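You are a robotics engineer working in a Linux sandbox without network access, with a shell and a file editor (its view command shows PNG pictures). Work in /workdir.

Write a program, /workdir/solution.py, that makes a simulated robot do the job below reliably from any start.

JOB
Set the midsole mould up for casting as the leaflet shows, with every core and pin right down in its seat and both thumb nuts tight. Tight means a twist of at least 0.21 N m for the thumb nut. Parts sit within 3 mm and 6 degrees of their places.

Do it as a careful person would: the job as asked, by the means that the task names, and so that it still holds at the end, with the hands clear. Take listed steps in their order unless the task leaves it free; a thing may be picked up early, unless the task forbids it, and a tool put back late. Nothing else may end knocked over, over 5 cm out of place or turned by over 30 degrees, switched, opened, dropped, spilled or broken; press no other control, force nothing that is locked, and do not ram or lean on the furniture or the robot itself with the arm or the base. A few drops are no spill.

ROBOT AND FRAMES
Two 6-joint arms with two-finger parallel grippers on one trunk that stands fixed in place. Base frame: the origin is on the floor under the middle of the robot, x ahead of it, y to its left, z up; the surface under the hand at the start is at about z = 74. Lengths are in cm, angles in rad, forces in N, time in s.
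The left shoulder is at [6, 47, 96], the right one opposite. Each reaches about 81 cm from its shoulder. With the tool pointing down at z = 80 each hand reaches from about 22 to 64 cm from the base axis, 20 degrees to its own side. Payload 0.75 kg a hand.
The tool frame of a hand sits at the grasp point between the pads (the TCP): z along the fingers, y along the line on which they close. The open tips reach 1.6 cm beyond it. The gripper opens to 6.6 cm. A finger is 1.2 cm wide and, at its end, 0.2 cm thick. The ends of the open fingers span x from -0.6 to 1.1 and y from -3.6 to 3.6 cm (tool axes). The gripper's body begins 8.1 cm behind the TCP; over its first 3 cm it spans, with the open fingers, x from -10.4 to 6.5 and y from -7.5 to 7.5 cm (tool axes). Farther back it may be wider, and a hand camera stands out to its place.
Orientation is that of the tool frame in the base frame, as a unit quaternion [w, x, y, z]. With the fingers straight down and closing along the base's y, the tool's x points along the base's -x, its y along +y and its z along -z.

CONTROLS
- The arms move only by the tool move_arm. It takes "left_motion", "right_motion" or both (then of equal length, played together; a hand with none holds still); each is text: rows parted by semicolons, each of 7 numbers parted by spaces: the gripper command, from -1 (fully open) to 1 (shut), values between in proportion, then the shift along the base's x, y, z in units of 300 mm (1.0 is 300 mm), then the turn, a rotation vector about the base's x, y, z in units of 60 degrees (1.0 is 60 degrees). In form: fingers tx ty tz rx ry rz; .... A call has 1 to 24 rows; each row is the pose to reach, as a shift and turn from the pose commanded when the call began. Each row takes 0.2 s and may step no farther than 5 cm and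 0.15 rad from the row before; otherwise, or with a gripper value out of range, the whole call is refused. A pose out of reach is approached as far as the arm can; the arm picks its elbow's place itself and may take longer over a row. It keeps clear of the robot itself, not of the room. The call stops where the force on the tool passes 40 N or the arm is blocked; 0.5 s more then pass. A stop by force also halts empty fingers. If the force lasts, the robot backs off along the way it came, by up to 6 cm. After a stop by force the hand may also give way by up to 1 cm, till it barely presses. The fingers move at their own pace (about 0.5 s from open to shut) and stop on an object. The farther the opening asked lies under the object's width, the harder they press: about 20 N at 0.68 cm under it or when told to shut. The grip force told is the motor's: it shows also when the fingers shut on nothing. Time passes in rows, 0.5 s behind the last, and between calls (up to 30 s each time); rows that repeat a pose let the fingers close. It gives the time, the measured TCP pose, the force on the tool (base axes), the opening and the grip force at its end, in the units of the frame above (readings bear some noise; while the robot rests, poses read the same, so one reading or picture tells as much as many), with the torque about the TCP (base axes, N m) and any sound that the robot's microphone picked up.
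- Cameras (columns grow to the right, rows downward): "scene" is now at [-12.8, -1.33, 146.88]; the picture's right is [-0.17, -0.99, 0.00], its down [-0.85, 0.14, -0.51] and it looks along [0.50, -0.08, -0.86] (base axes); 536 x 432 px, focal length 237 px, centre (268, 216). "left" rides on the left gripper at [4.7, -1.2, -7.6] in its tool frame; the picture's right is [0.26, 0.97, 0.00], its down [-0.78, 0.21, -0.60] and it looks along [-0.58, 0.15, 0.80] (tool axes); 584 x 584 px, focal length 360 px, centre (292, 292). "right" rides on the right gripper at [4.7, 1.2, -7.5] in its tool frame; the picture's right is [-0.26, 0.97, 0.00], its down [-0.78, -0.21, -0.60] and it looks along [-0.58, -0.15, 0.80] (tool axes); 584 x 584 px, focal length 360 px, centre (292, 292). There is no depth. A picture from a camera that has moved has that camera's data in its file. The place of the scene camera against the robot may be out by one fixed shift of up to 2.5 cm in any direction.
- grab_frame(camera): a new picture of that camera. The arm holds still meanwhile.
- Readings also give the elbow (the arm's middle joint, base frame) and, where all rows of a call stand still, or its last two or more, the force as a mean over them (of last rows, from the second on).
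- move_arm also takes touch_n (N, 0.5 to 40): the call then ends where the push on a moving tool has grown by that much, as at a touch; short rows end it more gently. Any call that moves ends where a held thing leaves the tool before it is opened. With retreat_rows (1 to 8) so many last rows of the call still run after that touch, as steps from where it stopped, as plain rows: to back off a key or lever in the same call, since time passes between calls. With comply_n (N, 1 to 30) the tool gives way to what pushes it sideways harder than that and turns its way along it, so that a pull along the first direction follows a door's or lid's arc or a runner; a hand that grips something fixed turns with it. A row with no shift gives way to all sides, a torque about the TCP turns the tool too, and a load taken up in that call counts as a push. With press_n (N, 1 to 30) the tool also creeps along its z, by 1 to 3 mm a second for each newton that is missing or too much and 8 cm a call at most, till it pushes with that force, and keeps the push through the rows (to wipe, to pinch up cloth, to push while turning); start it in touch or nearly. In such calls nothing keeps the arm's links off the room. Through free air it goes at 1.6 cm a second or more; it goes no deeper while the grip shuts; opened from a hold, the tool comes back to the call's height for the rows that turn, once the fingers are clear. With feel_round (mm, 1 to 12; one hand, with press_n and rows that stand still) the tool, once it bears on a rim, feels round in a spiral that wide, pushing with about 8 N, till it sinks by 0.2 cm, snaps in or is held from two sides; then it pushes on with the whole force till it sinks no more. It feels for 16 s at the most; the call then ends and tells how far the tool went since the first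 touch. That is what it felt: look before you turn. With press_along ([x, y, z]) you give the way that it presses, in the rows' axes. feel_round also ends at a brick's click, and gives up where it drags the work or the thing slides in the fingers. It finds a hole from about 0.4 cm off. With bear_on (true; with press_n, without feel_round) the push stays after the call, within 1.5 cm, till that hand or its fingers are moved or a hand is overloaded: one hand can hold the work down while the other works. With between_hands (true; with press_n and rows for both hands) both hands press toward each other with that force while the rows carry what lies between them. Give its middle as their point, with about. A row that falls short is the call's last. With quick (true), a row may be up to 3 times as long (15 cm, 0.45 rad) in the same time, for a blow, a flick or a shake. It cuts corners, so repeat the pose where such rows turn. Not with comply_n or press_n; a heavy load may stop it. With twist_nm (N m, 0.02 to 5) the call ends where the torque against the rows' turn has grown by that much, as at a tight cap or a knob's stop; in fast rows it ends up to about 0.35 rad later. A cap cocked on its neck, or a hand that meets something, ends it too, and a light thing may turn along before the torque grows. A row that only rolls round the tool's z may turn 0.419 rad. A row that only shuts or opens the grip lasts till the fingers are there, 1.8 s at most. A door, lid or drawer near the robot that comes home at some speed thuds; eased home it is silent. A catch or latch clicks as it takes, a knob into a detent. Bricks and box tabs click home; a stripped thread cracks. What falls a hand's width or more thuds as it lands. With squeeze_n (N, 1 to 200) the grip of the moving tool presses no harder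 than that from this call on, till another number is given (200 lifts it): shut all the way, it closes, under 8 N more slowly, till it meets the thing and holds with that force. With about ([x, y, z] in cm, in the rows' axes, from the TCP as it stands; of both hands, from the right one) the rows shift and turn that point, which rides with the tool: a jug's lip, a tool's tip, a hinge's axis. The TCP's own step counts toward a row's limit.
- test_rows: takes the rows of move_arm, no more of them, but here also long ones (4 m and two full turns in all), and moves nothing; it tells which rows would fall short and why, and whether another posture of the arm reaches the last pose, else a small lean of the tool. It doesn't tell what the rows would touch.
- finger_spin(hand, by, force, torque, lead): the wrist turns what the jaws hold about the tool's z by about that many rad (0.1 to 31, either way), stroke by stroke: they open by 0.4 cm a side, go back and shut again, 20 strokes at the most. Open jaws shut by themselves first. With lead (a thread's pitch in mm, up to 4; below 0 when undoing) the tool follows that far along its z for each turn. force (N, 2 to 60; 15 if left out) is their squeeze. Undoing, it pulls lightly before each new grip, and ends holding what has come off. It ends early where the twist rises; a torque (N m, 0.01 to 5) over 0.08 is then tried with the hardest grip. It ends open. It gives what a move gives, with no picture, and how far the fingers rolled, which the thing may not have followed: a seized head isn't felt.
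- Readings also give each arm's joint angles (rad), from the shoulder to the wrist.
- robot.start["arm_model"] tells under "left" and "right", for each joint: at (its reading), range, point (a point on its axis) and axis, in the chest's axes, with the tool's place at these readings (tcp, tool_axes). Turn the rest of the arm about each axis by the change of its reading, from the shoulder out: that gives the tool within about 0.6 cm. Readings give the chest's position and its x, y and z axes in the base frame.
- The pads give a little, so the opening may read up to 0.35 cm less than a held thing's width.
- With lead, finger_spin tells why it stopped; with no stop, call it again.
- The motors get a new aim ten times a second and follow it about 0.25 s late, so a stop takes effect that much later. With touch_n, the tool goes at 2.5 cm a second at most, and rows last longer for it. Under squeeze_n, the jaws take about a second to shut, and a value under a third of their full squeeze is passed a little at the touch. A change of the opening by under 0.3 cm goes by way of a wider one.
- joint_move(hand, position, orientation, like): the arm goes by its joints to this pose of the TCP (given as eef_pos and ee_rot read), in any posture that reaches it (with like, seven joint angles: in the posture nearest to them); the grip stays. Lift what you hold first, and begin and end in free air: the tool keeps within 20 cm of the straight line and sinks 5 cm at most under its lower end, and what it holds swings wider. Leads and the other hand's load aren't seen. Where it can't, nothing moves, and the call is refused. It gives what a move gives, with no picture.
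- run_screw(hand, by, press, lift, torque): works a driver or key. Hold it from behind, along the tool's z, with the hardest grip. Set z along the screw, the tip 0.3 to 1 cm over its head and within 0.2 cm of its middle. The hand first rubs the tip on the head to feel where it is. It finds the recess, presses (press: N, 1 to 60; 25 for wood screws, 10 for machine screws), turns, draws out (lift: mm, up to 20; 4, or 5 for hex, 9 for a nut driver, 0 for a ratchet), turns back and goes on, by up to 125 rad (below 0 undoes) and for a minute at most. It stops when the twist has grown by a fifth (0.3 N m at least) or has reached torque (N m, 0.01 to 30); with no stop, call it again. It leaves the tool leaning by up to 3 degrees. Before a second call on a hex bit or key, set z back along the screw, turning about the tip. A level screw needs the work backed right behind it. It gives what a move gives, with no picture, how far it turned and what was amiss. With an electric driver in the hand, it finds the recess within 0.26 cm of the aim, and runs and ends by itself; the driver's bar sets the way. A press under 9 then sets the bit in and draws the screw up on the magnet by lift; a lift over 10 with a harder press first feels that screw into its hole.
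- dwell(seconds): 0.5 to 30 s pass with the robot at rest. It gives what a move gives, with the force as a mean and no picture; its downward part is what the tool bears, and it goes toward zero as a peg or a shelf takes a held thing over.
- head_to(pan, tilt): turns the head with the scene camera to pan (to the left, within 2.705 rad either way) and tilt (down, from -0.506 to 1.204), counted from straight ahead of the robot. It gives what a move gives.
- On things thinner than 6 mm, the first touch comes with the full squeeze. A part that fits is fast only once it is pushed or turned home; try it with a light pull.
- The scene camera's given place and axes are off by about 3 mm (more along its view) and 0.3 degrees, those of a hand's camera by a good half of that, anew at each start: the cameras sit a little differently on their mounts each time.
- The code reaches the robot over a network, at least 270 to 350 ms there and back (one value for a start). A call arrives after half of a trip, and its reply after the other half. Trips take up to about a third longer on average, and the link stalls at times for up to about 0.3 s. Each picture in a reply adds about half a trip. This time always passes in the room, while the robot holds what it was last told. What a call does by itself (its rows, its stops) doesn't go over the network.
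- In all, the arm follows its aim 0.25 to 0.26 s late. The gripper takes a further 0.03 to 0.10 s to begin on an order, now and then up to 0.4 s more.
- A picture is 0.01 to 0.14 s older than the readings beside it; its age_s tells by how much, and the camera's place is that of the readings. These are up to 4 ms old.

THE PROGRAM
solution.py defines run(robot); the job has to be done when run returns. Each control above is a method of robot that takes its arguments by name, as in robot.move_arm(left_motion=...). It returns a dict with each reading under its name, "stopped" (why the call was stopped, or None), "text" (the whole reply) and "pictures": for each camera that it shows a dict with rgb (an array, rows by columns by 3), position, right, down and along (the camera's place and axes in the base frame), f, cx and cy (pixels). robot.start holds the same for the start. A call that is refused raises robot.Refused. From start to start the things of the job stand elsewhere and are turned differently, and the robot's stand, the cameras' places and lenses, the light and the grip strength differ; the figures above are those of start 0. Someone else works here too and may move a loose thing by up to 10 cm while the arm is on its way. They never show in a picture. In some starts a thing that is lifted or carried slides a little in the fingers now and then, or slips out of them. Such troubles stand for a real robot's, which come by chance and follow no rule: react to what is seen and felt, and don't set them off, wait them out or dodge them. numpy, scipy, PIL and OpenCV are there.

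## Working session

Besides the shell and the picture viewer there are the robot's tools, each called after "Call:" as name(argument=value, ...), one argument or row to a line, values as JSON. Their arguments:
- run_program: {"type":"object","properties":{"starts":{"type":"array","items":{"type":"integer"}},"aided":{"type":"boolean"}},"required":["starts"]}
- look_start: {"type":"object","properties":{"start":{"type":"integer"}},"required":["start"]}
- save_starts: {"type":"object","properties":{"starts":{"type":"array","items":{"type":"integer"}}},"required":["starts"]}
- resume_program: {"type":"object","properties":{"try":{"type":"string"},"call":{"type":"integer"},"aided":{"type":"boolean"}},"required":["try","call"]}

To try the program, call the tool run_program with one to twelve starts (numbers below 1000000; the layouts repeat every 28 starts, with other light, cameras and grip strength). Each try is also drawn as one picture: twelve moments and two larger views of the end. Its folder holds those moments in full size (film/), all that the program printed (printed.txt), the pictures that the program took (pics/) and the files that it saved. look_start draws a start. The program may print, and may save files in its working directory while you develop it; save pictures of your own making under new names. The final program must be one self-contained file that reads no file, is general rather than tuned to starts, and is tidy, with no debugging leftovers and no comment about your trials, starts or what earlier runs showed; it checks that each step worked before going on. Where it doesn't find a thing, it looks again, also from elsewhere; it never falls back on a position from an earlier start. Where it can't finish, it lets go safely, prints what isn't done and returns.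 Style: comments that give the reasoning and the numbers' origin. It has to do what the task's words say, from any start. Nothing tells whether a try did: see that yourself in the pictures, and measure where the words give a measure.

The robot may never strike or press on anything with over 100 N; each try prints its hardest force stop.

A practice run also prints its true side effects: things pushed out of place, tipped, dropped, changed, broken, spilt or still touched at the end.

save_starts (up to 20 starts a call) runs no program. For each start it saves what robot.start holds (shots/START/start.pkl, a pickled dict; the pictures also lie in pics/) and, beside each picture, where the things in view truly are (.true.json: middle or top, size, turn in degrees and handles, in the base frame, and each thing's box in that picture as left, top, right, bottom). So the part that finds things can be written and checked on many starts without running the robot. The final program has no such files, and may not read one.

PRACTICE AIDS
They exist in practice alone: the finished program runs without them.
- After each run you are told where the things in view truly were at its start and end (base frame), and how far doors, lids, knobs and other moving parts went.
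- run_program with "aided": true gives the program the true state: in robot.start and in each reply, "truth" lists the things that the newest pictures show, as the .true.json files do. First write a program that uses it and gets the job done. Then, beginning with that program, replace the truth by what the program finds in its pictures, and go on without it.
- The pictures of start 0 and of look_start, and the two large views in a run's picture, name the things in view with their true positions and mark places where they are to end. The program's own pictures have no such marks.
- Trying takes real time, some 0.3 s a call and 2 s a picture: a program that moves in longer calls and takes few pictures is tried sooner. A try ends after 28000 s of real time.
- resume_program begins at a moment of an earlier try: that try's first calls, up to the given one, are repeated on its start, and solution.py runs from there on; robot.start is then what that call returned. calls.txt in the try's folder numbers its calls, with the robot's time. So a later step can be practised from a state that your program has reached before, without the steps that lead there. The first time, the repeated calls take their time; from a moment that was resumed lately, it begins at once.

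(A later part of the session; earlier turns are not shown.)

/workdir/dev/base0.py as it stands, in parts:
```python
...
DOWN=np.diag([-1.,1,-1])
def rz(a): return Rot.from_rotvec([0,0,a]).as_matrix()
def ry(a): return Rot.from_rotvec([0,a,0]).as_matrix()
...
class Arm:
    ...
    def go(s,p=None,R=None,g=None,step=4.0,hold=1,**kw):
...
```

Call:
run_program(
  starts=[0],
  aided=true,
)

```text
start 0: the program ran to its end; ended at 36 s after 30 calls; force stops 0; side effects: none; picture: runs/004_start0/film.png
truly, at the start (base frame, cm): core pin middle [46.8, -28.4, 76.0], turned -90.0 degrees; core pin middle [46.8, -32.2, 76.0], turned -90.0 degrees; core pin middle [51.2, -32.2, 76.0], turned -90.0 degrees; core pin middle [46.8, -36.0, 76.0], turned -90.0 degrees; core pin middle [51.2, -36.0, 76.0], turned -90.0 degrees; sprue bush middle [40.3, -30.7, 75.1], turned -110.0 degrees; guide pin middle [51.2, -39.8, 77.0], turned -90.0 degrees; guide pin middle [46.8, -43.6, 77.0], turned -90.0 degrees; guide pin middle [51.2, -43.6, 77.0], turned -90.0 degrees; heel core middle [32.1, -17.2, 75.1], turned -75.0 degrees; ball core middle [29.8, -25.6, 75.1], turned 146.0 degrees; arch core middle [33.1, -33.8, 74.6], turned -19.0 degrees; cover plate middle [34.4, 0.7, 75.6], turned -92.0 degrees; thumb nut middle [42.1, 20.4, 74.7], turned 68.0 degrees; thumb nut middle [54.2, 16.9, 74.7], turned 123.0 degrees
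truly, at the end (base frame, cm): core pin middle [46.8, -28.4, 76.0], turned -90.0 degrees; core pin middle [51.2, -28.4, 76.0], turned -90.0 degrees; core pin middle [46.8, -32.2, 76.0], turned -90.0 degrees; core pin middle [51.2, -32.2, 76.0], turned -90.0 degrees; core pin middle [46.8, -36.0, 76.0], turned -90.0 degrees; core pin middle [51.2, -36.0, 76.0], turned -90.0 degrees; sprue bush middle [40.3, -30.7, 75.1], turned -110.0 degrees; guide pin middle [51.2, -39.8, 77.0], turned -90.0 degrees; guide pin middle [51.2, -43.6, 77.0], turned -90.0 degrees; heel core middle [32.1, -17.2, 75.1], turned -75.0 degrees; ball core middle [29.8, -25.6, 75.1], turned 146.0 degrees; arch core middle [33.1, -33.8, 74.6], turned -19.0 degrees; cover plate middle [34.4, 0.7, 75.6], turned -92.0 degrees; thumb nut middle [42.1, 20.4, 74.7], turned 68.0 degrees; thumb nut middle [54.2, 16.9, 74.7], turned 123.0 degrees; leaflet middle [72.7, -9.8, 87.3], turned -84.0 degrees
rce: [-0.4, -0.2, -0.6]
right_ft_torque: [-0.04, 0.09, -0.01]
right_width: 6.59
right_gripper_force: 0.0
right_joint angles: [0.173, -0.024, 0.0, 1.599, -0.002, 1.581, 0.171]
right_elbow: [11.1, -46.08, 126.11]
left joints allow a turn about the tool's z of: [3.665, -2.269]
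chest position: [-0.0, 0.0, 95.99]
chest axes: [[1.0, 0.0, 0.0], [0.0, 1.0, 0.0], [0.0, 0.0, 1.0]]
head pan, tilt: [-0.166, 1.035] dict_keys(['stopped', 'text', 't', 'left_eef_pos', 'left_ee_rot', 'left_ft_force', 'left_ft_torque', 'left_width', 'left_gripper_force', 'left_joint angles', 'left_elbow', 'right_eef_pos', 'right_ee_rot', 'right_ft_force', 'right_ft_torque', 'right_width', 'right_gripper_force', 'right_joint angles', 'right_elbow', "left joints allow a turn about the tool's z of", 'chest position', 'chest axes', 'head pan, tilt', 'truth', 'pictures']) dict_keys([])
t: 3.8
left_eef_pos: [30.21, 25.04, 100.46]
left_ee_rot: [-0.006, 0.002, 1.0, 0.006]
left_ft_force: [4.0, -4.2, -0.1]
left_ft_torque: [0.07, 0.02, -0.03]
left_width: 6.59
left_gripper_force: 0.2
left_joint angles: [0.737, -0.077, 0.0, 1.847, 0.0, 1.389, 0.733]
left_elbow: [8.7, 44.61, 126.41]
right_eef_pos: [40.43, -41.03, 106.07]
right_ee_rot: [-0.006, -0.001, 1.0, -0.003]
right_ft_force: [-1.0, 0.1, 1.2]
right_ft_torque: [0.0, 0.04, -0.03]
right_width: 6.59
right_gripper_force: 0.0
right_joint angles: [0.173, -0.024, 0.0, 1.599, -0.002, 1.581, 0.171]
right_elbow: [11.1, -46.08, 126.11]
chest position: [-0.0, 0.0, 95.99]
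chest axes: [[1.0, 0.0, 0.0], [0.0, 1.0, 0.0], [0.0, 0.0, 1.0]]
head pan, tilt: [-0.099, 0.749] dict_keys([])
taken
[45, 0, 102] [45.07, 0.14, 101.93] [0.291, 0.006, 0.957, -0.003] None
[52, 5, 100] [52.13, 5.24, 99.04] [0.286, 0.005, 0.958, 0.004] None
[52, -8, 100] [51.86, 1.61, 99.88] [0.292, 0.008, 0.957, -0.002] None
[55, 5, 92] [54.75, 14.77, 91.05] [0.283, 0.004, 0.959, 0.001] None
[55, -8, 92] [54.64, 1.57, 92.13] [0.293, 0.006, 0.956, -0.004] None
[40, -5, 95] [40.02, 4.58, 93.91] [-0.007, 0.002, 1.0, 0.002] None
[42, -5, 86] [41.84, 4.59, 86.41] [0.0, 0.001, 1.0, -0.008] None
[46, -8, 88] [43.42, 3.61, 86.81] [-0.081, -0.002, 0.997, -0.002] None
[32, 0, 88] [29.38, 11.76, 86.68] [-0.084, -0.001, 0.996, 0.003] None
[44, -36, 86] [43.92, -36.01, 86.51] [0.005, -0.001, 1.0, 0.0] None
[30, -26, 83] [29.96, -26.23, 83.07] [-0.002, -0.001, 1.0, -0.006] None
[31, -30, 83] [30.92, -30.0, 83.07] [-0.001, 0.001, 1.0, -0.004] None
[36, -30, 82] [35.5, -30.16, 82.18] [0.002, 0.0, 1.0, -0.002] None
```

```bash
cd /workdir; ls -R runs/004_start0; cat runs/004_start0/calls.txt | cut -c1-200 | head -40; head -30 runs/004_start0/printed.txt
```

```text
runs/004_start0:
calls.txt
film
film.png
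log.pkl
pics
printed.txt
solution.py

runs/004_start0/film:
00_0s.png
01_4s.png
02_4s.png
03_9s.png
04_16s.png
05_16s.png
06_22s.png
07_22s.png
08_27s.png
09_34s.png
10_34s.png
11_36s.png

runs/004_start0/pics:
000_left.json
000_left.png
000_right.json
000_right.png
000_scene.json
000_scene.png
003_scene.json
003_scene.png
005_left.json
005_left.png
008_left.json
008_left.png
010_left.json
010_left.png
012_left.json
012_left.png
015_left.json
015_left.png
017_left.json
017_left.png
019_left.json
019_left.png
022_left.json
022_left.png
024_left.json
024_left.png
028_right.json
028_right.png
030_right.json
030_right.png
033_right.json
033_right.png
035_right.json
035_right.png
1 2.3 s move_arm
2 3.8 s head_to
3 4.1 s grab_frame
4 7.1 s move_arm
5 7.4 s grab_frame
6 9.1 s move_arm
7 9.4 s grab_frame
8 10.9 s move_arm
9 11.2 s grab_frame
10 13.3 s move_arm
11 13.6 s grab_frame
12 15.6 s move_arm
13 15.9 s grab_frame
14 18.1 s move_arm
15 18.3 s grab_frame
16 20.1 s move_arm
17 20.4 s grab_frame
18 21.9 s move_arm
19 22.2 s grab_frame
20 24.4 s move_arm
21 24.7 s grab_frame
22 27.3 s move_arm
23 29.5 s move_arm
24 29.8 s grab_frame
25 32.0 s move_arm
26 32.3 s grab_frame
27 33.8 s move_arm
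28 34.1 s grab_frame
29 35.7 s move_arm
30 36.0 s grab_frame
t: 2.3
left_eef_pos: [30.24, 25.02, 100.47]
left_ee_rot: [-0.006, 0.002, 1.0, 0.006]
left_ft_force: [3.6, -3.5, 1.3]
left_ft_torque: [0.05, 0.0, -0.03]
left_width: 6.59
left_gripper_force: 0.1
left_joint angles: [0.737, -0.077, 0.0, 1.847, 0.0, 1.389, 0.733]
left_elbow: [8.71, 44.52, 126.4]
right_eef_pos: [40.43, -41.03, 106.07]
right_ee_rot: [-0.006, -0.001, 1.0, -0.003]
right_ft_force: [-0.4, -0.2, -0.6]
right_ft_torque: [-0.04, 0.09, -0.01]
right_width: 6.59
right_gripper_force: 0.0
right_joint angles: [0.173, -0.024, 0.0, 1.599, -0.002, 1.581, 0.171]
right_elbow: [11.1, -46.08, 126.11]
left joints allow a turn about the tool's z of: [3.665, -2.269]
chest position: [-0.0, 0.0, 95.99]
chest axes: [[1.0, 0.0, 0.0], [0.0, 1.0, 0.0], [0.0, 0.0, 1.0]]
head pan, tilt: [-0.166, 1.035] dict_keys(['stopped', 'text', 't', 'left_eef_pos', 'left_ee_rot', 'left_ft_force', 'left_ft_torque', 'left_width', 'left_gripper_force', 'left_joint angles', 'left_elbow', 'right_eef_pos', 'right_ee_rot', 'right_ft_force', 'right_ft_torque', 'right_width', 'right_gripper_force', 'right_joint angles', 'right_elbow', "left joints allow a turn about the tool's z of", 'chest position', 'chest axes', 'head pan, tilt', 'truth', 'pictures']) dict_keys([])
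t: 3.8
left_eef_pos: [30.21, 25.04, 100.46]
left_ee_rot: [-0.006, 0.002, 1.0, 0.006]
left_ft_force: [4.0, -4.2, -0.1]
left_ft_torque: [0.07, 0.02, -0.03]
left_width: 6.59
left_gripper_force: 0.2
left_joint angles: [0.737, -0.077, 0.0, 1.847, 0.0, 1.389, 0.733]
left_elbow: [8.7, 44.61, 126.41]
```

View /workdir/runs/004_start0/film.png

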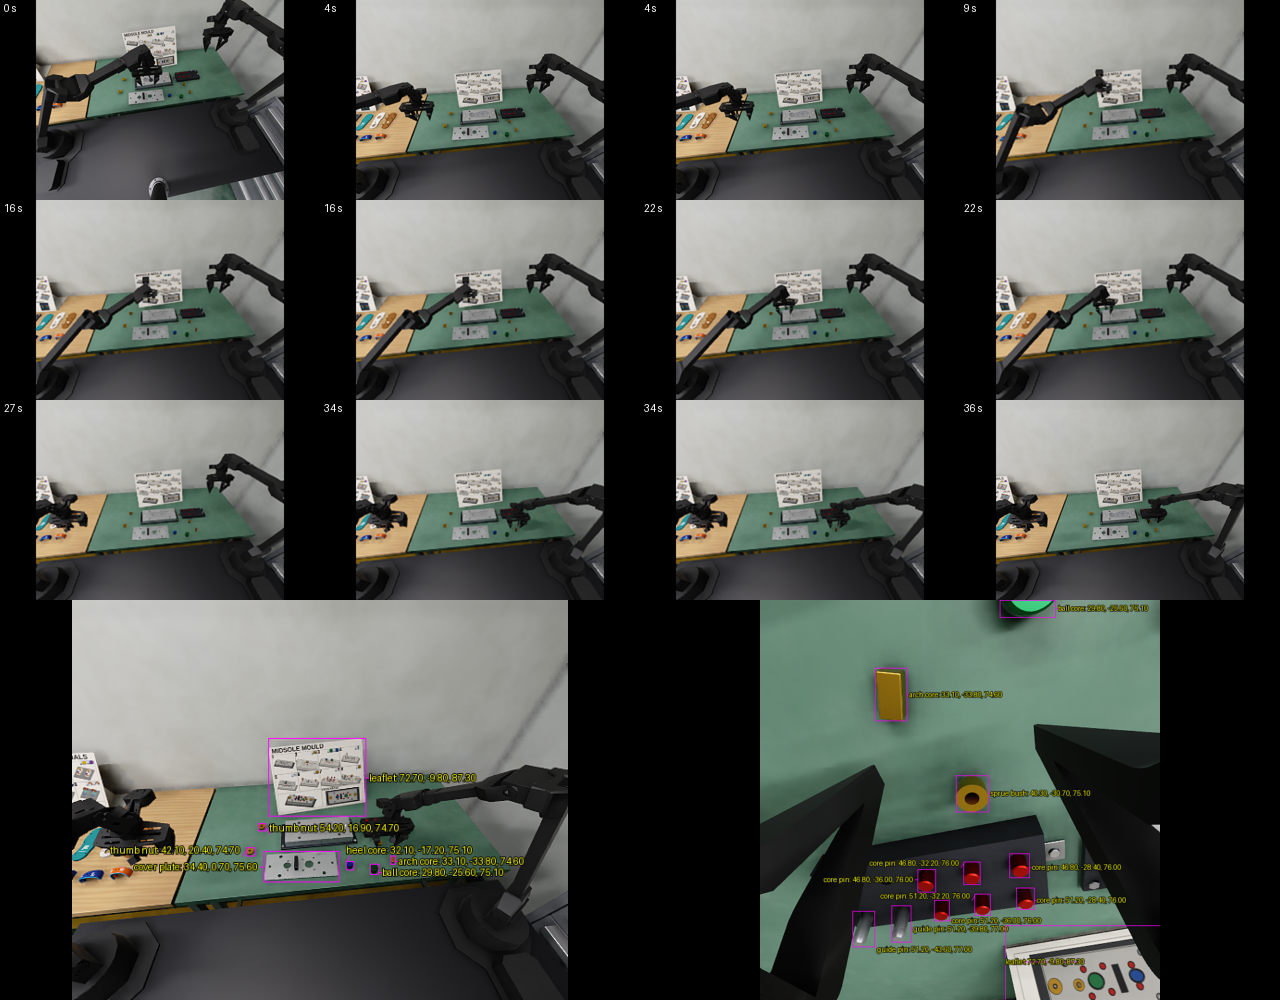

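```bash
cd /workdir; python3 -c "
import cv2,numpy as np
ims=[cv2.imread(f'runs/004_start0/pics/{n}_left.png')[::-1,::-1] for n in ['005','008','010','012','015','017','019','022','024']]
cv2.imwrite('view/a.png',np.vstack([np.hstack(ims[i:i+3]) for i in (0,3,6)]))
"
```

```text
(no output)
```

View /workdir/view/a.png

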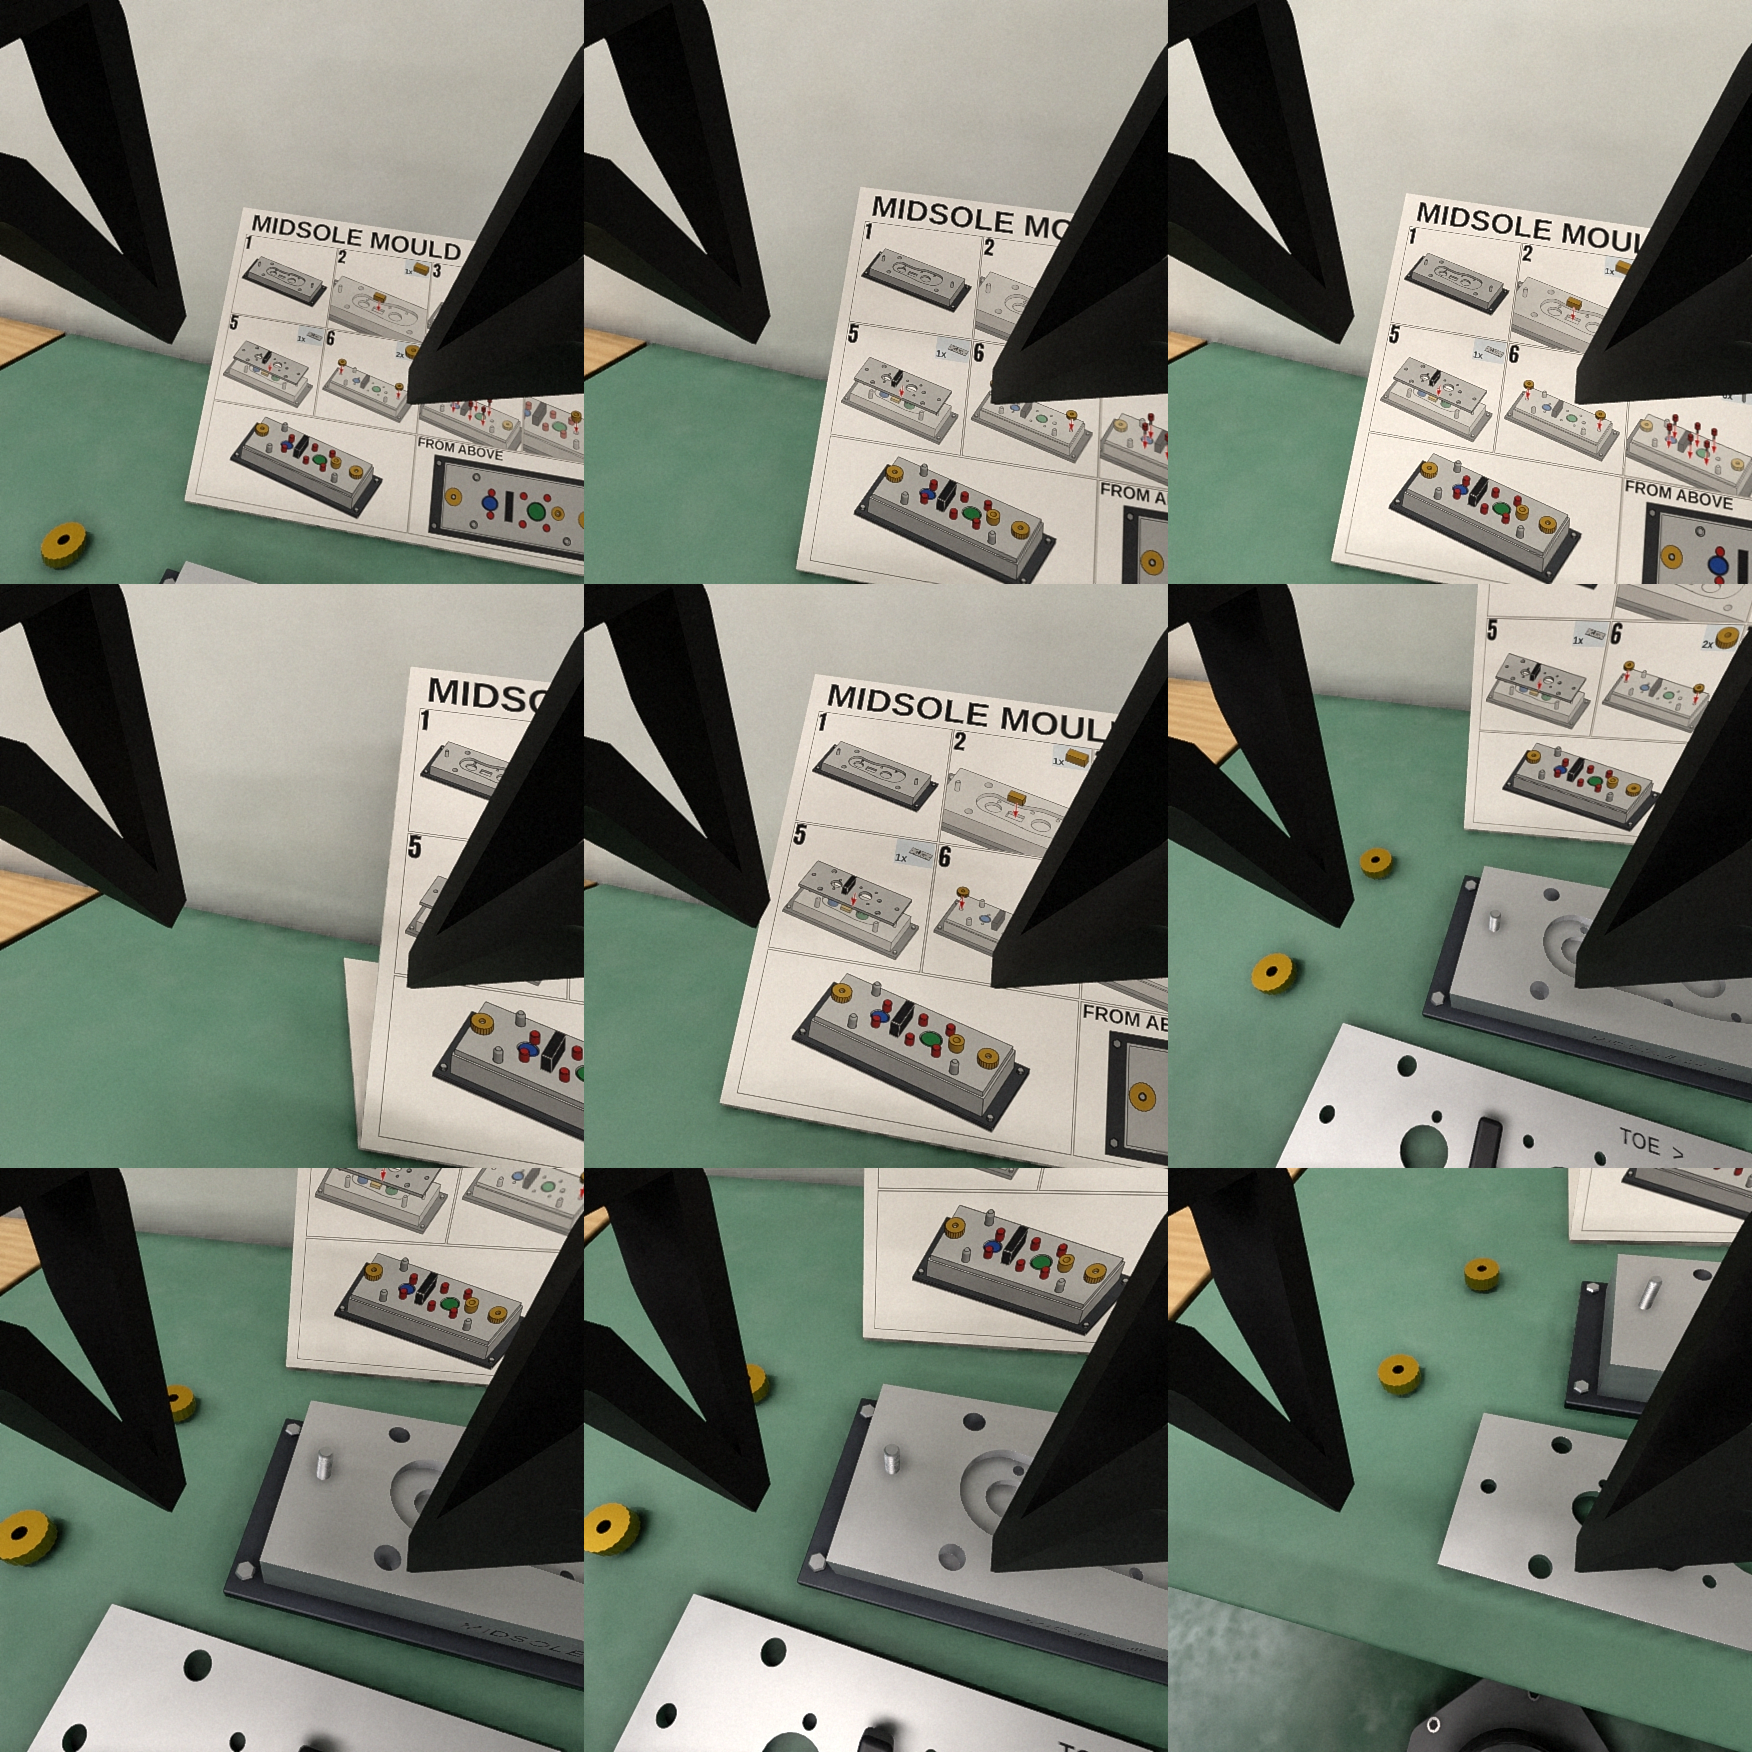

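```bash
cd /workdir; cat > dev/k1.py <<'E'
import pickle,numpy as np
log=pickle.load(open('runs/004_start0/log.pkl','rb'))
print(log[0].keys())
for s in range(0,28,4):
    d=pickle.load(open(f'shots/{s}/start.pkl','rb'))
    print(s,d['left_joint angles'],d['pictures']['left']['f'],d['pictures']['right']['f'],d['pictures']['scene']['f'],d['pictures']['scene']['position'],d['pictures']['scene']['rgb'].shape,d['pictures']['left']['rgb'].shape,d['arm_model']['left']['point'][1])
E
python3 dev/k1.py; python3 -c "
import cv2,numpy as np
ims=[cv2.imread(f'runs/004_start0/pics/{n}_right.png')[::-1,::-1] for n in ['028','030','033','035']]
cv2.imwrite('view/a.png',np.vstack([np.hstack(ims[i:i+2]) for i in (0,2)]))
"; ls runs/004_start0/pics | tail -12; pip list 2>/dev/null | head -50
```

```text
dict_keys(['stopped', 'text', 'taken', 'truth', 'pictures'])
0 [1.14, 0.744, 0.0, 0.728, 0.0, 1.689, 1.131] 360.4 360.4 236.9 [-12.8   -1.33 146.88] (432, 536, 3) (584, 584, 3) [6.0, 47.0, 0.0]
4 [1.112, 0.653, 0.0, 0.632, 0.0, 1.874, 1.105] 360.4 360.4 203.0 [-12.19  -0.22 147.37] (432, 536, 3) (584, 584, 3) [6.0, 47.0, 0.0]
8 [1.108, 0.618, 0.0, 0.726, 0.002, 1.815, 1.103] 360.4 360.4 218.6 [-10.98  -0.46 148.88] (432, 536, 3) (584, 584, 3) [6.0, 47.0, 0.0]
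12 [1.141, 0.757, 0.0, 0.702, 0.002, 1.702, 1.136] 360.4 360.4 205.5 [-13.57  -2.   146.36] (432, 536, 3) (584, 584, 3) [6.0, 47.0, 0.0]
16 [1.154, 0.848, 0.0, 0.534, 0.0, 1.778, 1.148] 360.4 360.4 263.4 [-12.13  -1.96 147.68] (432, 536, 3) (584, 584, 3) [6.0, 47.0, 0.0]
20 [1.161, 0.913, 0.0, 0.407, 0.0, 1.838, 1.154] 360.4 360.4 222.4 [-11.27  -2.21 148.81] (432, 536, 3) (584, 584, 3) [6.0, 47.0, 0.0]
24 [1.157, 0.887, 0.0, 0.459, 0.0, 1.813, 1.152] 360.4 360.4 212.5 [-11.11  -2.17 149.03] (432, 536, 3) (584, 584, 3) [6.0, 47.0, 0.0]
022_left.json
022_left.png
024_left.json
024_left.png
028_right.json
028_right.png
030_right.json
030_right.png
033_right.json
033_right.png
035_right.json
035_right.png
```

```bash
cd /workdir; ls /usr/bin | grep -E '^(gcc|cc|g\+\+|clang)$'; python3 -c "
import pkgutil; print([m.name for m in pkgutil.iter_modules() if 'site-packages' in str(m.module_finder) or 'dist-packages' in str(m.module_finder)])"
cat > dev/e2.py <<'E'
def run(robot):
    L=Arm(robot,'left'); R=Arm(robot,'right')
    log=[]
    def snap(A):
        o=robot.grab_frame(camera=A.side); log.append((A.last,o)); return o
    L.go([30,25,100])
    def lean(A,p,t,yaw=0):
        sy=47 if A.side=='left' else -47
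        az=np.arctan2(p[1]-sy,p[0]-6)
        return rz(az)@ry(-t)@rz(yaw-az)@DOWN
    for p,t,yaw in [([44,-16,92],0.6,0),([50,-16,92],0.6,0),([52,-14,88],0.6,0),([54,-16,96],0.6,0),([54,-16,88],0.6,0.4),([52,-10,88],0.6,0.4),([46,-10,90],0.3,0),([44,-14,88],0.0,0),([44,-8,88],0.2,0),([48,-8,86],0.3,0.7),([48,-8,86],0.3,1.4),([48,-14,86],0.2,1.4),([48,-14,84],0.2,0.7),([50,-4,84],0.5,0.7)]:
        o=R.go(p,lean(R,p,t,yaw)); print(p,o['right_eef_pos'],o['right_ee_rot'],o['right_joint angles'],o['stopped'])
        snap(R)
    for x in np.arange(50,60,1.0):
        p=np.array([x,-10,80.]); Rm=DOWN
        d=(p-R.p)/30; w=Rot.from_matrix(Rm@R.R.T).as_rotvec()/(np.pi/3)
        o=robot.test_rows(right_motion=' '.join('%.4f'%v for v in [-1,*d,*w])); print(p,np.hypot(p[0]-6,p[1]+47),o['text'][:300])
    pickle.dump(log,open('log.pkl','wb'))
E
cat dev/base0.py dev/e2.py > solution.py
```

```text
['OpenGL', 'PIL', 'absl', 'etils', 'fsspec', 'glfw', 'importlib_resources', 'mujoco', 'numpy', 'scipy', 'typing_extensions', 'zipp']
```

View /workdir/view/a.png

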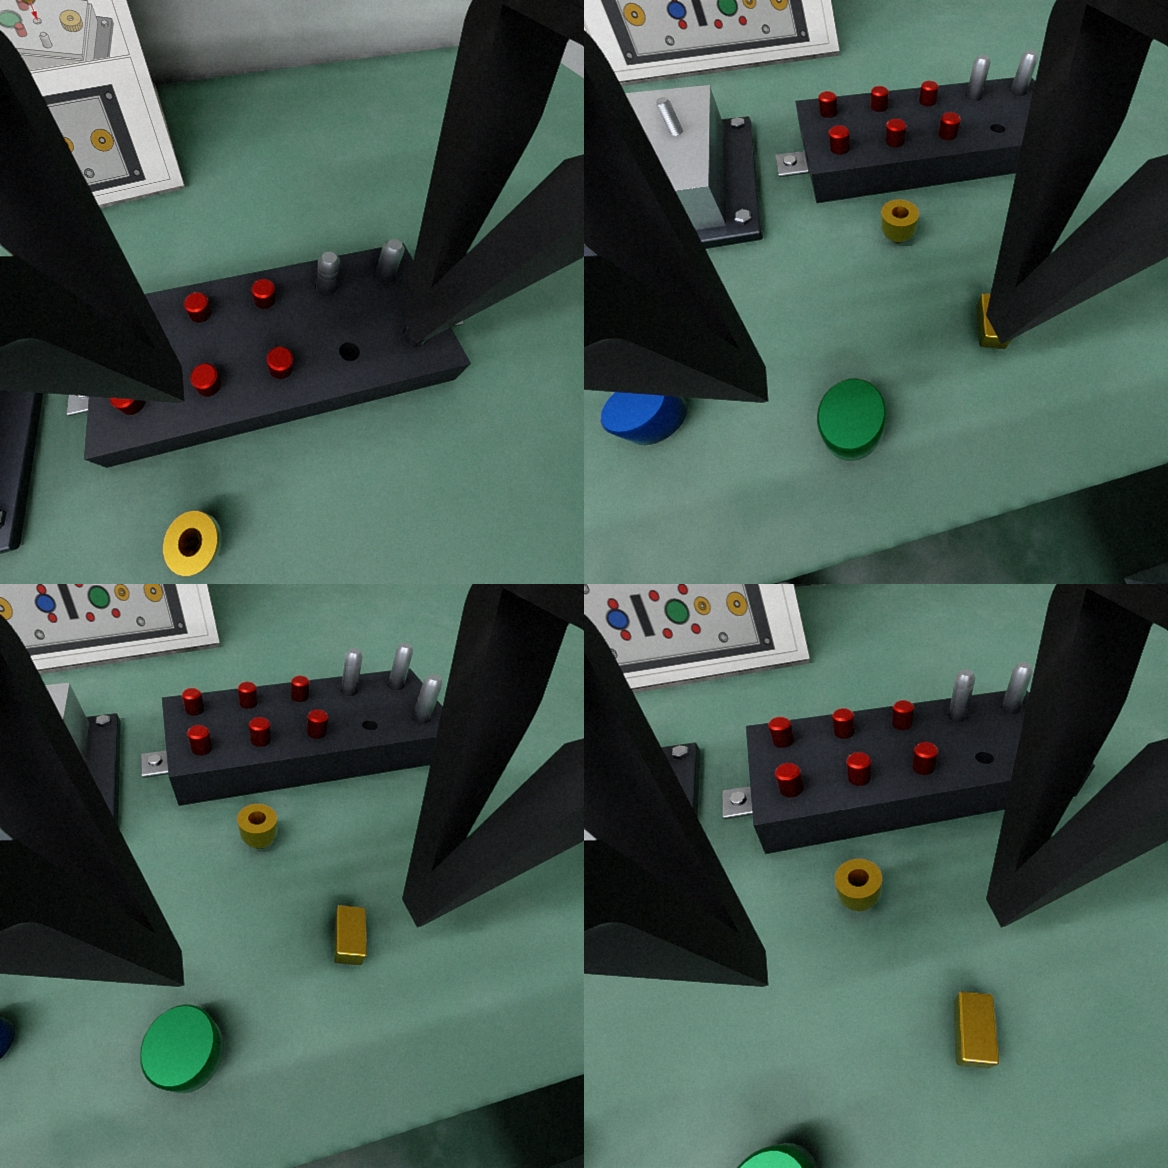

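Call:
run_program(
  starts=[0],
  aided=true,
)

```text
start 0: the program ran to its end; ended at 36 s after 39 calls; force stops 0; side effects: none; picture: runs/005_start0/film.png
truly, at the start (base frame, cm): core pin middle [46.8, -28.4, 76.0], turned -90.0 degrees; core pin middle [46.8, -32.2, 76.0], turned -90.0 degrees; core pin middle [51.2, -32.2, 76.0], turned -90.0 degrees; core pin middle [46.8, -36.0, 76.0], turned -90.0 degrees; core pin middle [51.2, -36.0, 76.0], turned -90.0 degrees; sprue bush middle [40.3, -30.7, 75.1], turned -110.0 degrees; guide pin middle [51.2, -39.8, 77.0], turned -90.0 degrees; guide pin middle [46.8, -43.6, 77.0], turned -90.0 degrees; guide pin middle [51.2, -43.6, 77.0], turned -90.0 degrees; heel core middle [32.1, -17.2, 75.1], turned -75.0 degrees; ball core middle [29.8, -25.6, 75.1], turned 146.0 degrees; arch core middle [33.1, -33.8, 74.6], turned -19.0 degrees; cover plate middle [34.4, 0.7, 75.6], turned -92.0 degrees; thumb nut middle [42.1, 20.4, 74.7], turned 68.0 degrees; thumb nut middle [54.2, 16.9, 74.7], turned 123.0 degrees
truly, at the end (base frame, cm): sprue bush middle [40.3, -30.7, 75.1], turned -110.0 degrees; heel core middle [32.1, -17.2, 75.1], turned -75.0 degrees; ball core middle [29.8, -25.6, 75.1], turned 146.0 degrees; arch core middle [33.1, -33.8, 74.6], turned -19.0 degrees; cover plate middle [34.4, 0.7, 75.6], turned -92.0 degrees; thumb nut middle [42.1, 20.4, 74.7], turned 68.0 degrees; thumb nut middle [54.2, 16.9, 74.7], turned 123.0 degrees; leaflet middle [72.7, -9.8, 87.3], turned -84.0 degrees
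.71, -14.33, 87.75] [0.003, -0.001, 1.0, -0.004] [0.717, 0.588, 0.0, 1.318, -0.009, 1.236, 0.717] None
[44, -8, 88] [43.49, -8.29, 87.78] [0.069, -0.003, 0.995, 0.065] [0.805, 0.599, 0.0, 1.312, -0.009, 1.04, 0.801] None
[48, -8, 86] [47.41, -8.2, 85.64] [0.134, -0.341, 0.929, 0.055] [0.754, 0.665, 0.0, 1.286, -0.002, 0.901, 0.051] None
[48, -8, 86] [47.51, -8.16, 85.65] [0.142, -0.637, 0.758, 0.013] [0.749, 0.67, 0.0, 1.276, 0.014, 0.909, -0.656] None
[48, -14, 86] [47.82, -14.31, 84.72] [0.088, -0.642, 0.762, 0.006] [0.656, 0.623, 0.0, 1.379, 0.021, 0.967, -0.756] None
[48, -14, 84] [47.98, -14.16, 84.15] [0.097, -0.342, 0.934, 0.035] [0.661, 0.621, 0.0, 1.407, 0.007, 0.908, -0.044] None
[50, -4, 84] [49.48, -4.32, 83.52] [0.221, -0.336, 0.91, 0.101] [0.775, 0.735, 0.0, 1.288, 0.005, 0.628, 0.065] None
[ 50. -10.  80.] 57.48912940721924 every row is in reach
[ 51. -10.  80.] 58.25804665451803 every row is in reach
[ 52. -10.  80.] 59.033888572581766 every row is in reach
[ 53. -10.  80.] 59.81638571495272 every row is in reach
[ 54. -10.  80.] 60.60528029800704 every row is in reach
[ 55. -10.  80.] 61.40032573203501 right hand would fall short: row 1 (row 1: joint 2 at its end (1 is at the shoulder); short by 0.7 cm and 0.07 rad; no clear posture reaches the last pose from here; it does with the tool turned by [0.192, -0.192, 0.0] rad about the base axes)
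[ 56. -10.  80.] 62.20128616033595 right hand would fall short: row 1 (row 1: joint 2 at its end (1 is at the shoulder); short by 1.3 cm and 0.122 rad; no clear posture reaches the last pose from here; it does with the tool turned by [0.367, -0.367, 0.0] rad about the base axes)
[ 57. -10.  80.] 63.00793600809346 right hand would fall short: row 1 (row 1: joint 2 at its end (1 is at the shoulder); short by 2.0 cm and 0.157 rad; no clear posture reaches the last pose from here; it does with the tool turned by [0.367, -0.367, 0.0] rad about the base axes)
[ 58. -10.  80.] 63.8200595424354 right hand would fall short: row 1 (row 1: joint 2 at its end (1 is at the shoulder); short by 2.6 cm and 0.209 rad; no clear posture reaches the last pose from here; it does with the tool turned by [0.367, -0.367, 0.0] rad about the base axes)
[ 59. -10.  80.] 64.63745044476924 right hand would fall short: row 1 (row 1: joint 2 at its end (1 is at the shoulder); short by 3.3 cm and 0.244 rad; no clear posture reaches the last pose from here; it does with the tool turned by [0.367, -0.367, 0.0] rad about the base axes)
```

```bash
cd /workdir; cat > dev/mv.py <<'E'
import cv2,numpy as np,sys,glob
# usage: mv.py run cols scale idx...
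run=glob.glob(f'/workdir/runs/{sys.argv[1]}*')[0]; cols=int(sys.argv[2]); sc=float(sys.argv[3])
fs=sorted(glob.glob(run+'/pics/*.png'))
if len(sys.argv)>4: fs=[f for n in sys.argv[4:] for f in fs if f.split('/')[-1].startswith(n)]
else: fs=[f for f in fs if not f.split('/')[-1].startswith('000')]
ims=[]
for f in fs:
    im=cv2.imread(f)
    if 'scene' not in f: im=im[::-1,::-1]
    im=cv2.resize(im,(int(584*sc),int(584*sc)),interpolation=cv2.INTER_AREA if sc<1 else cv2.INTER_CUBIC)
    cv2.putText(im,f.split('/')[-1][:-4],(5,15),0,0.5,(0,255,255),1); ims.append(im)
while len(ims)%cols: ims.append(np.zeros_like(ims[0]))
cv2.imwrite('/workdir/view/a.png',np.vstack([np.hstack(ims[i:i+cols]) for i in range(0,len(ims),cols)]))
E
python3 dev/mv.py 005 4 0.8; head -14 runs/005_start0/printed.txt
```

```text
[44, -16, 92] [43.9, -15.91, 92.04] [0.231, 0.001, 0.955, 0.186] [0.689, 0.211, 0.0, 1.908, -0.017, 0.422, 0.703] None
[50, -16, 92] [49.59, -16.11, 91.62] [0.24, 0.001, 0.956, 0.167] [0.62, 0.344, 0.0, 1.714, -0.014, 0.49, 0.63] None
[52, -14, 88] [51.59, -14.38, 87.47] [0.237, 0.001, 0.957, 0.166] [0.625, 0.489, 0.0, 1.627, -0.021, 0.438, 0.642] None
[54, -16, 96] [53.64, -16.09, 93.98] [0.237, 0.002, 0.96, 0.149] [0.579, 0.424, 0.0, 1.489, -0.016, 0.661, 0.592] None
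[54, -16, 88] [53.9, -15.87, 88.18] [0.277, -0.19, 0.935, 0.11] [0.576, 0.503, 0.0, 1.585, 0.003, 0.449, 0.169] None
[52, -10, 88] [51.81, -10.11, 87.71] [0.262, -0.193, 0.936, 0.136] [0.677, 0.562, 0.0, 1.494, 0.003, 0.487, 0.269] None
[46, -10, 90] [45.74, -10.49, 87.98] [0.102, 0.0, 0.991, 0.084] [0.749, 0.555, 0.0, 1.395, -0.017, 0.929, 0.756] None
[44, -14, 88] [43.71, -14.33, 87.75] [0.003, -0.001, 1.0, -0.004] [0.717, 0.588, 0.0, 1.318, -0.009, 1.236, 0.717] None
[44, -8, 88] [43.49, -8.29, 87.78] [0.069, -0.003, 0.995, 0.065] [0.805, 0.599, 0.0, 1.312, -0.009, 1.04, 0.801] None
[48, -8, 86] [47.41, -8.2, 85.64] [0.134, -0.341, 0.929, 0.055] [0.754, 0.665, 0.0, 1.286, -0.002, 0.901, 0.051] None
[48, -8, 86] [47.51, -8.16, 85.65] [0.142, -0.637, 0.758, 0.013] [0.749, 0.67, 0.0, 1.276, 0.014, 0.909, -0.656] None
[48, -14, 86] [47.82, -14.31, 84.72] [0.088, -0.642, 0.762, 0.006] [0.656, 0.623, 0.0, 1.379, 0.021, 0.967, -0.756] None
[48, -14, 84] [47.98, -14.16, 84.15] [0.097, -0.342, 0.934, 0.035] [0.661, 0.621, 0.0, 1.407, 0.007, 0.908, -0.044] None
[50, -4, 84] [49.48, -4.32, 83.52] [0.221, -0.336, 0.91, 0.101] [0.775, 0.735, 0.0, 1.288, 0.005, 0.628, 0.065] None
```

View /workdir/view/a.png

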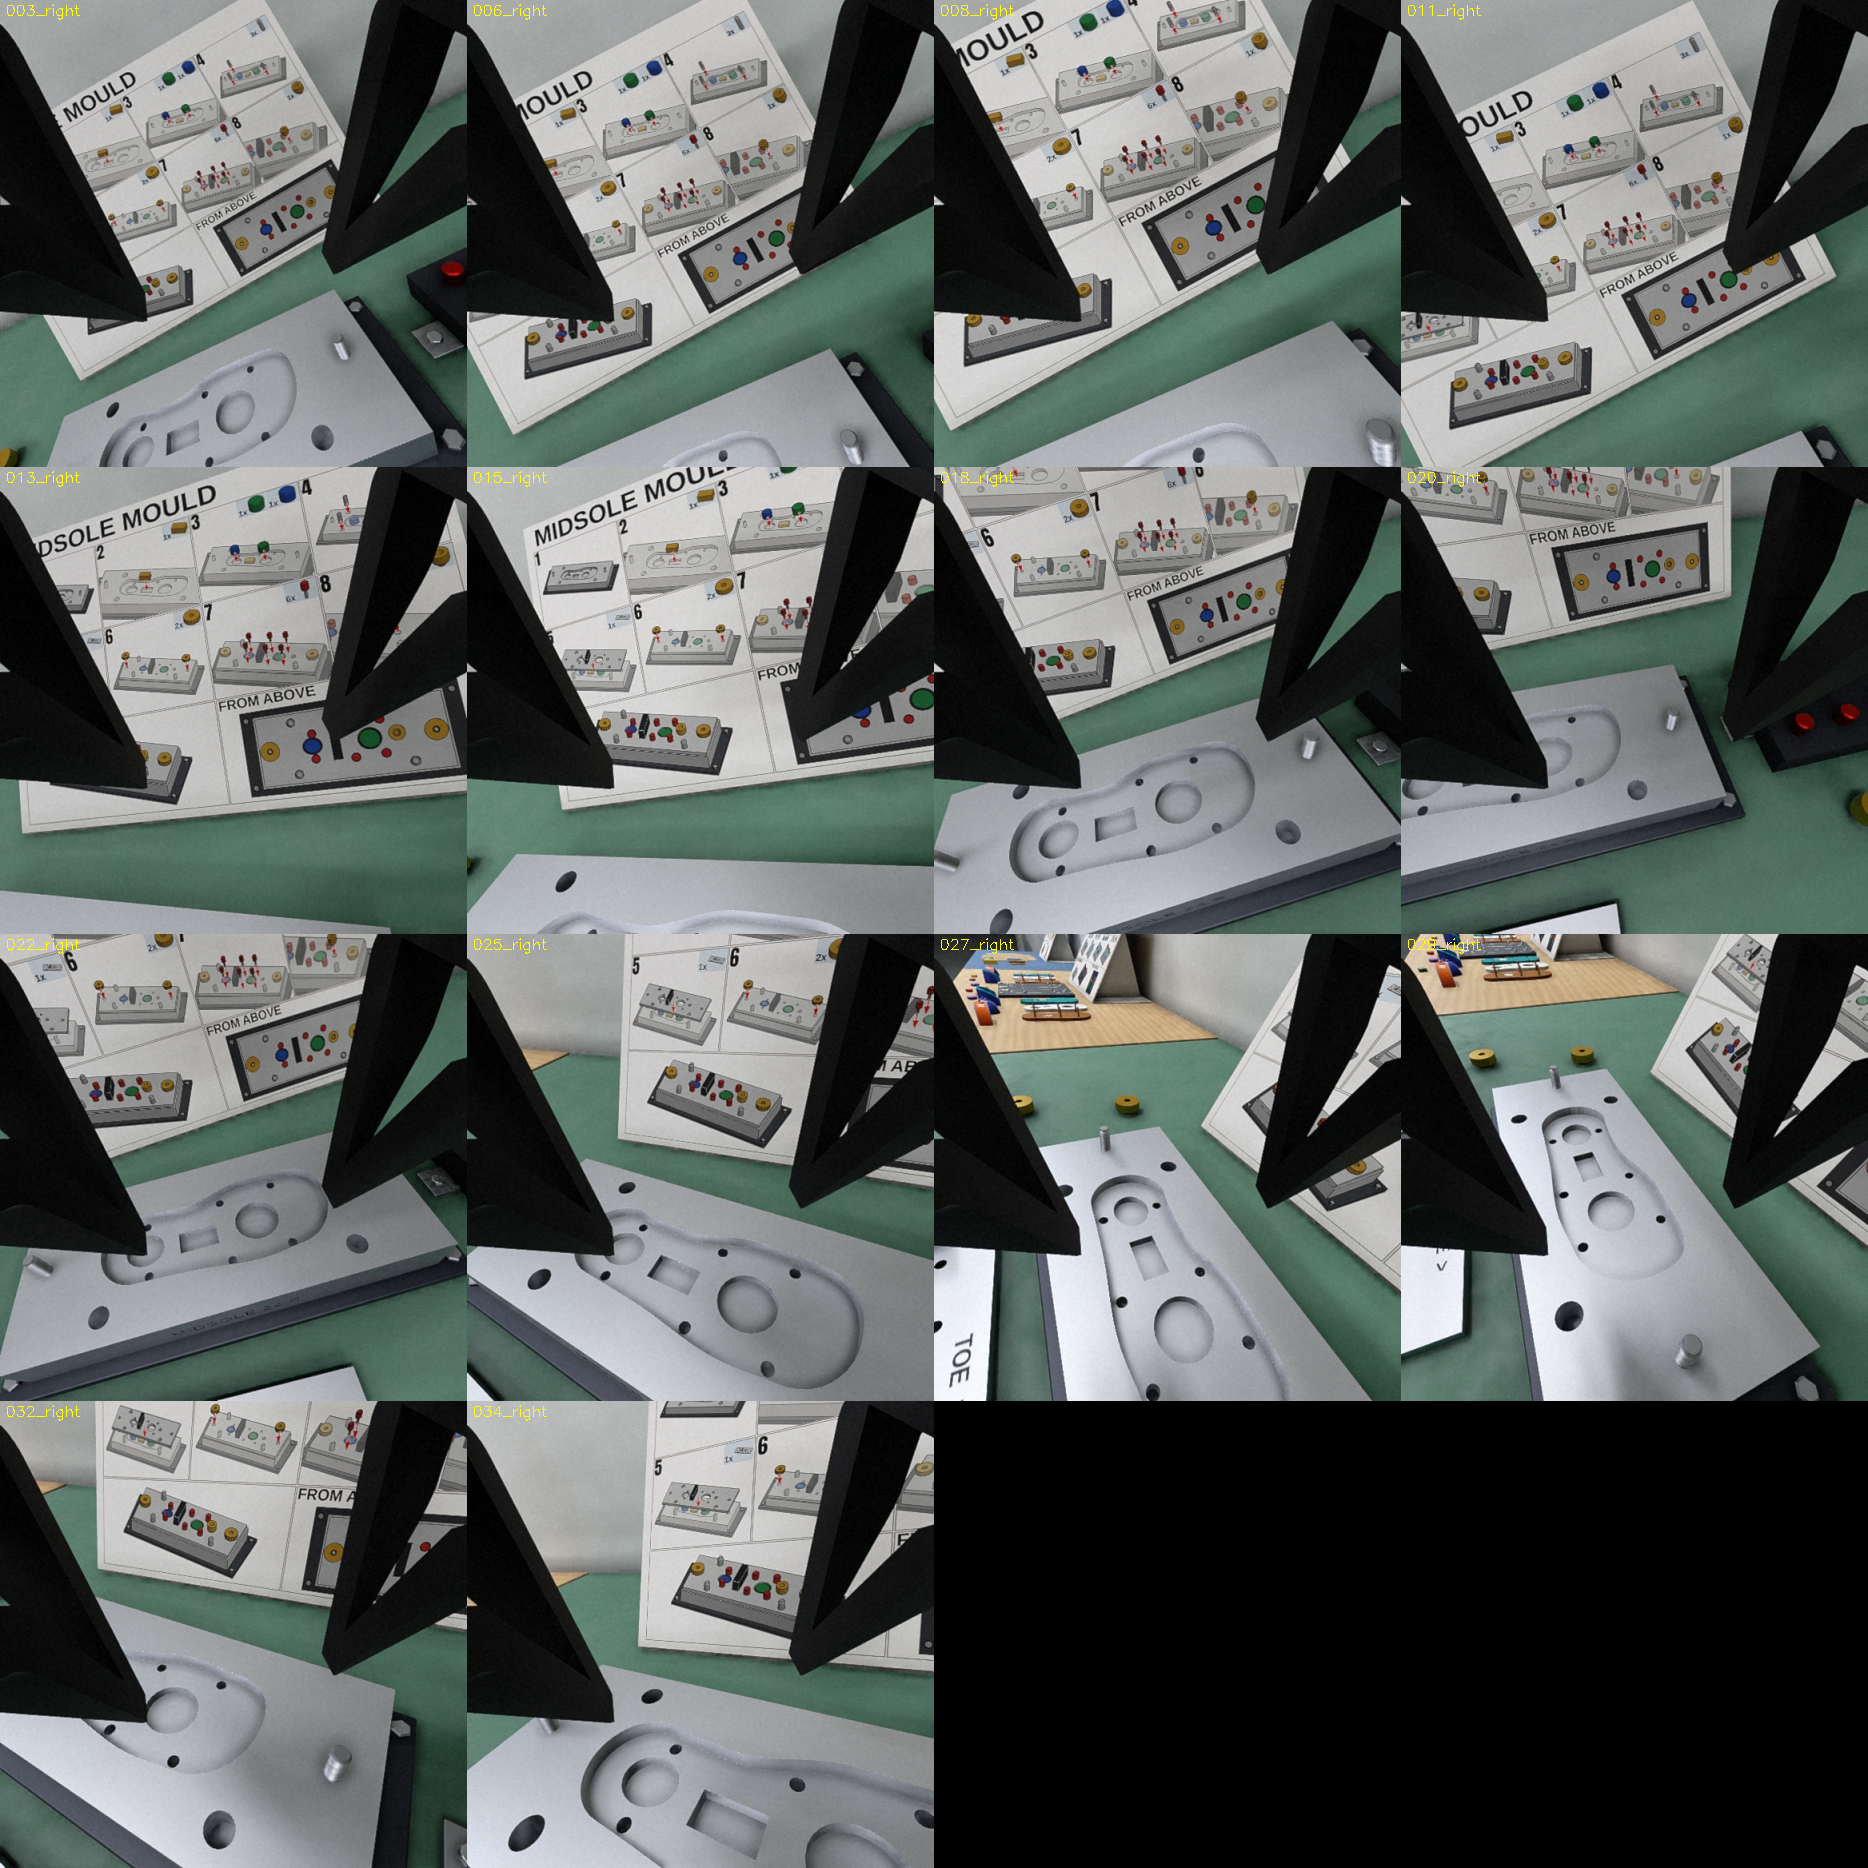

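```bash
cd /workdir; python3 -c "
import cv2,numpy as np
a=cv2.imread('runs/005_start0/pics/006_right.png')[::-1,::-1][0:400,60:460]
b=cv2.imread('runs/005_start0/pics/013_right.png')[::-1,::-1][30:430,184:584]
cv2.imwrite('view/a.png',np.hstack([cv2.resize(x,None,fx=2.4,fy=2.4,interpolation=cv2.INTER_CUBIC) for x in (a,b)]))
"
```

```text
(no output)
```

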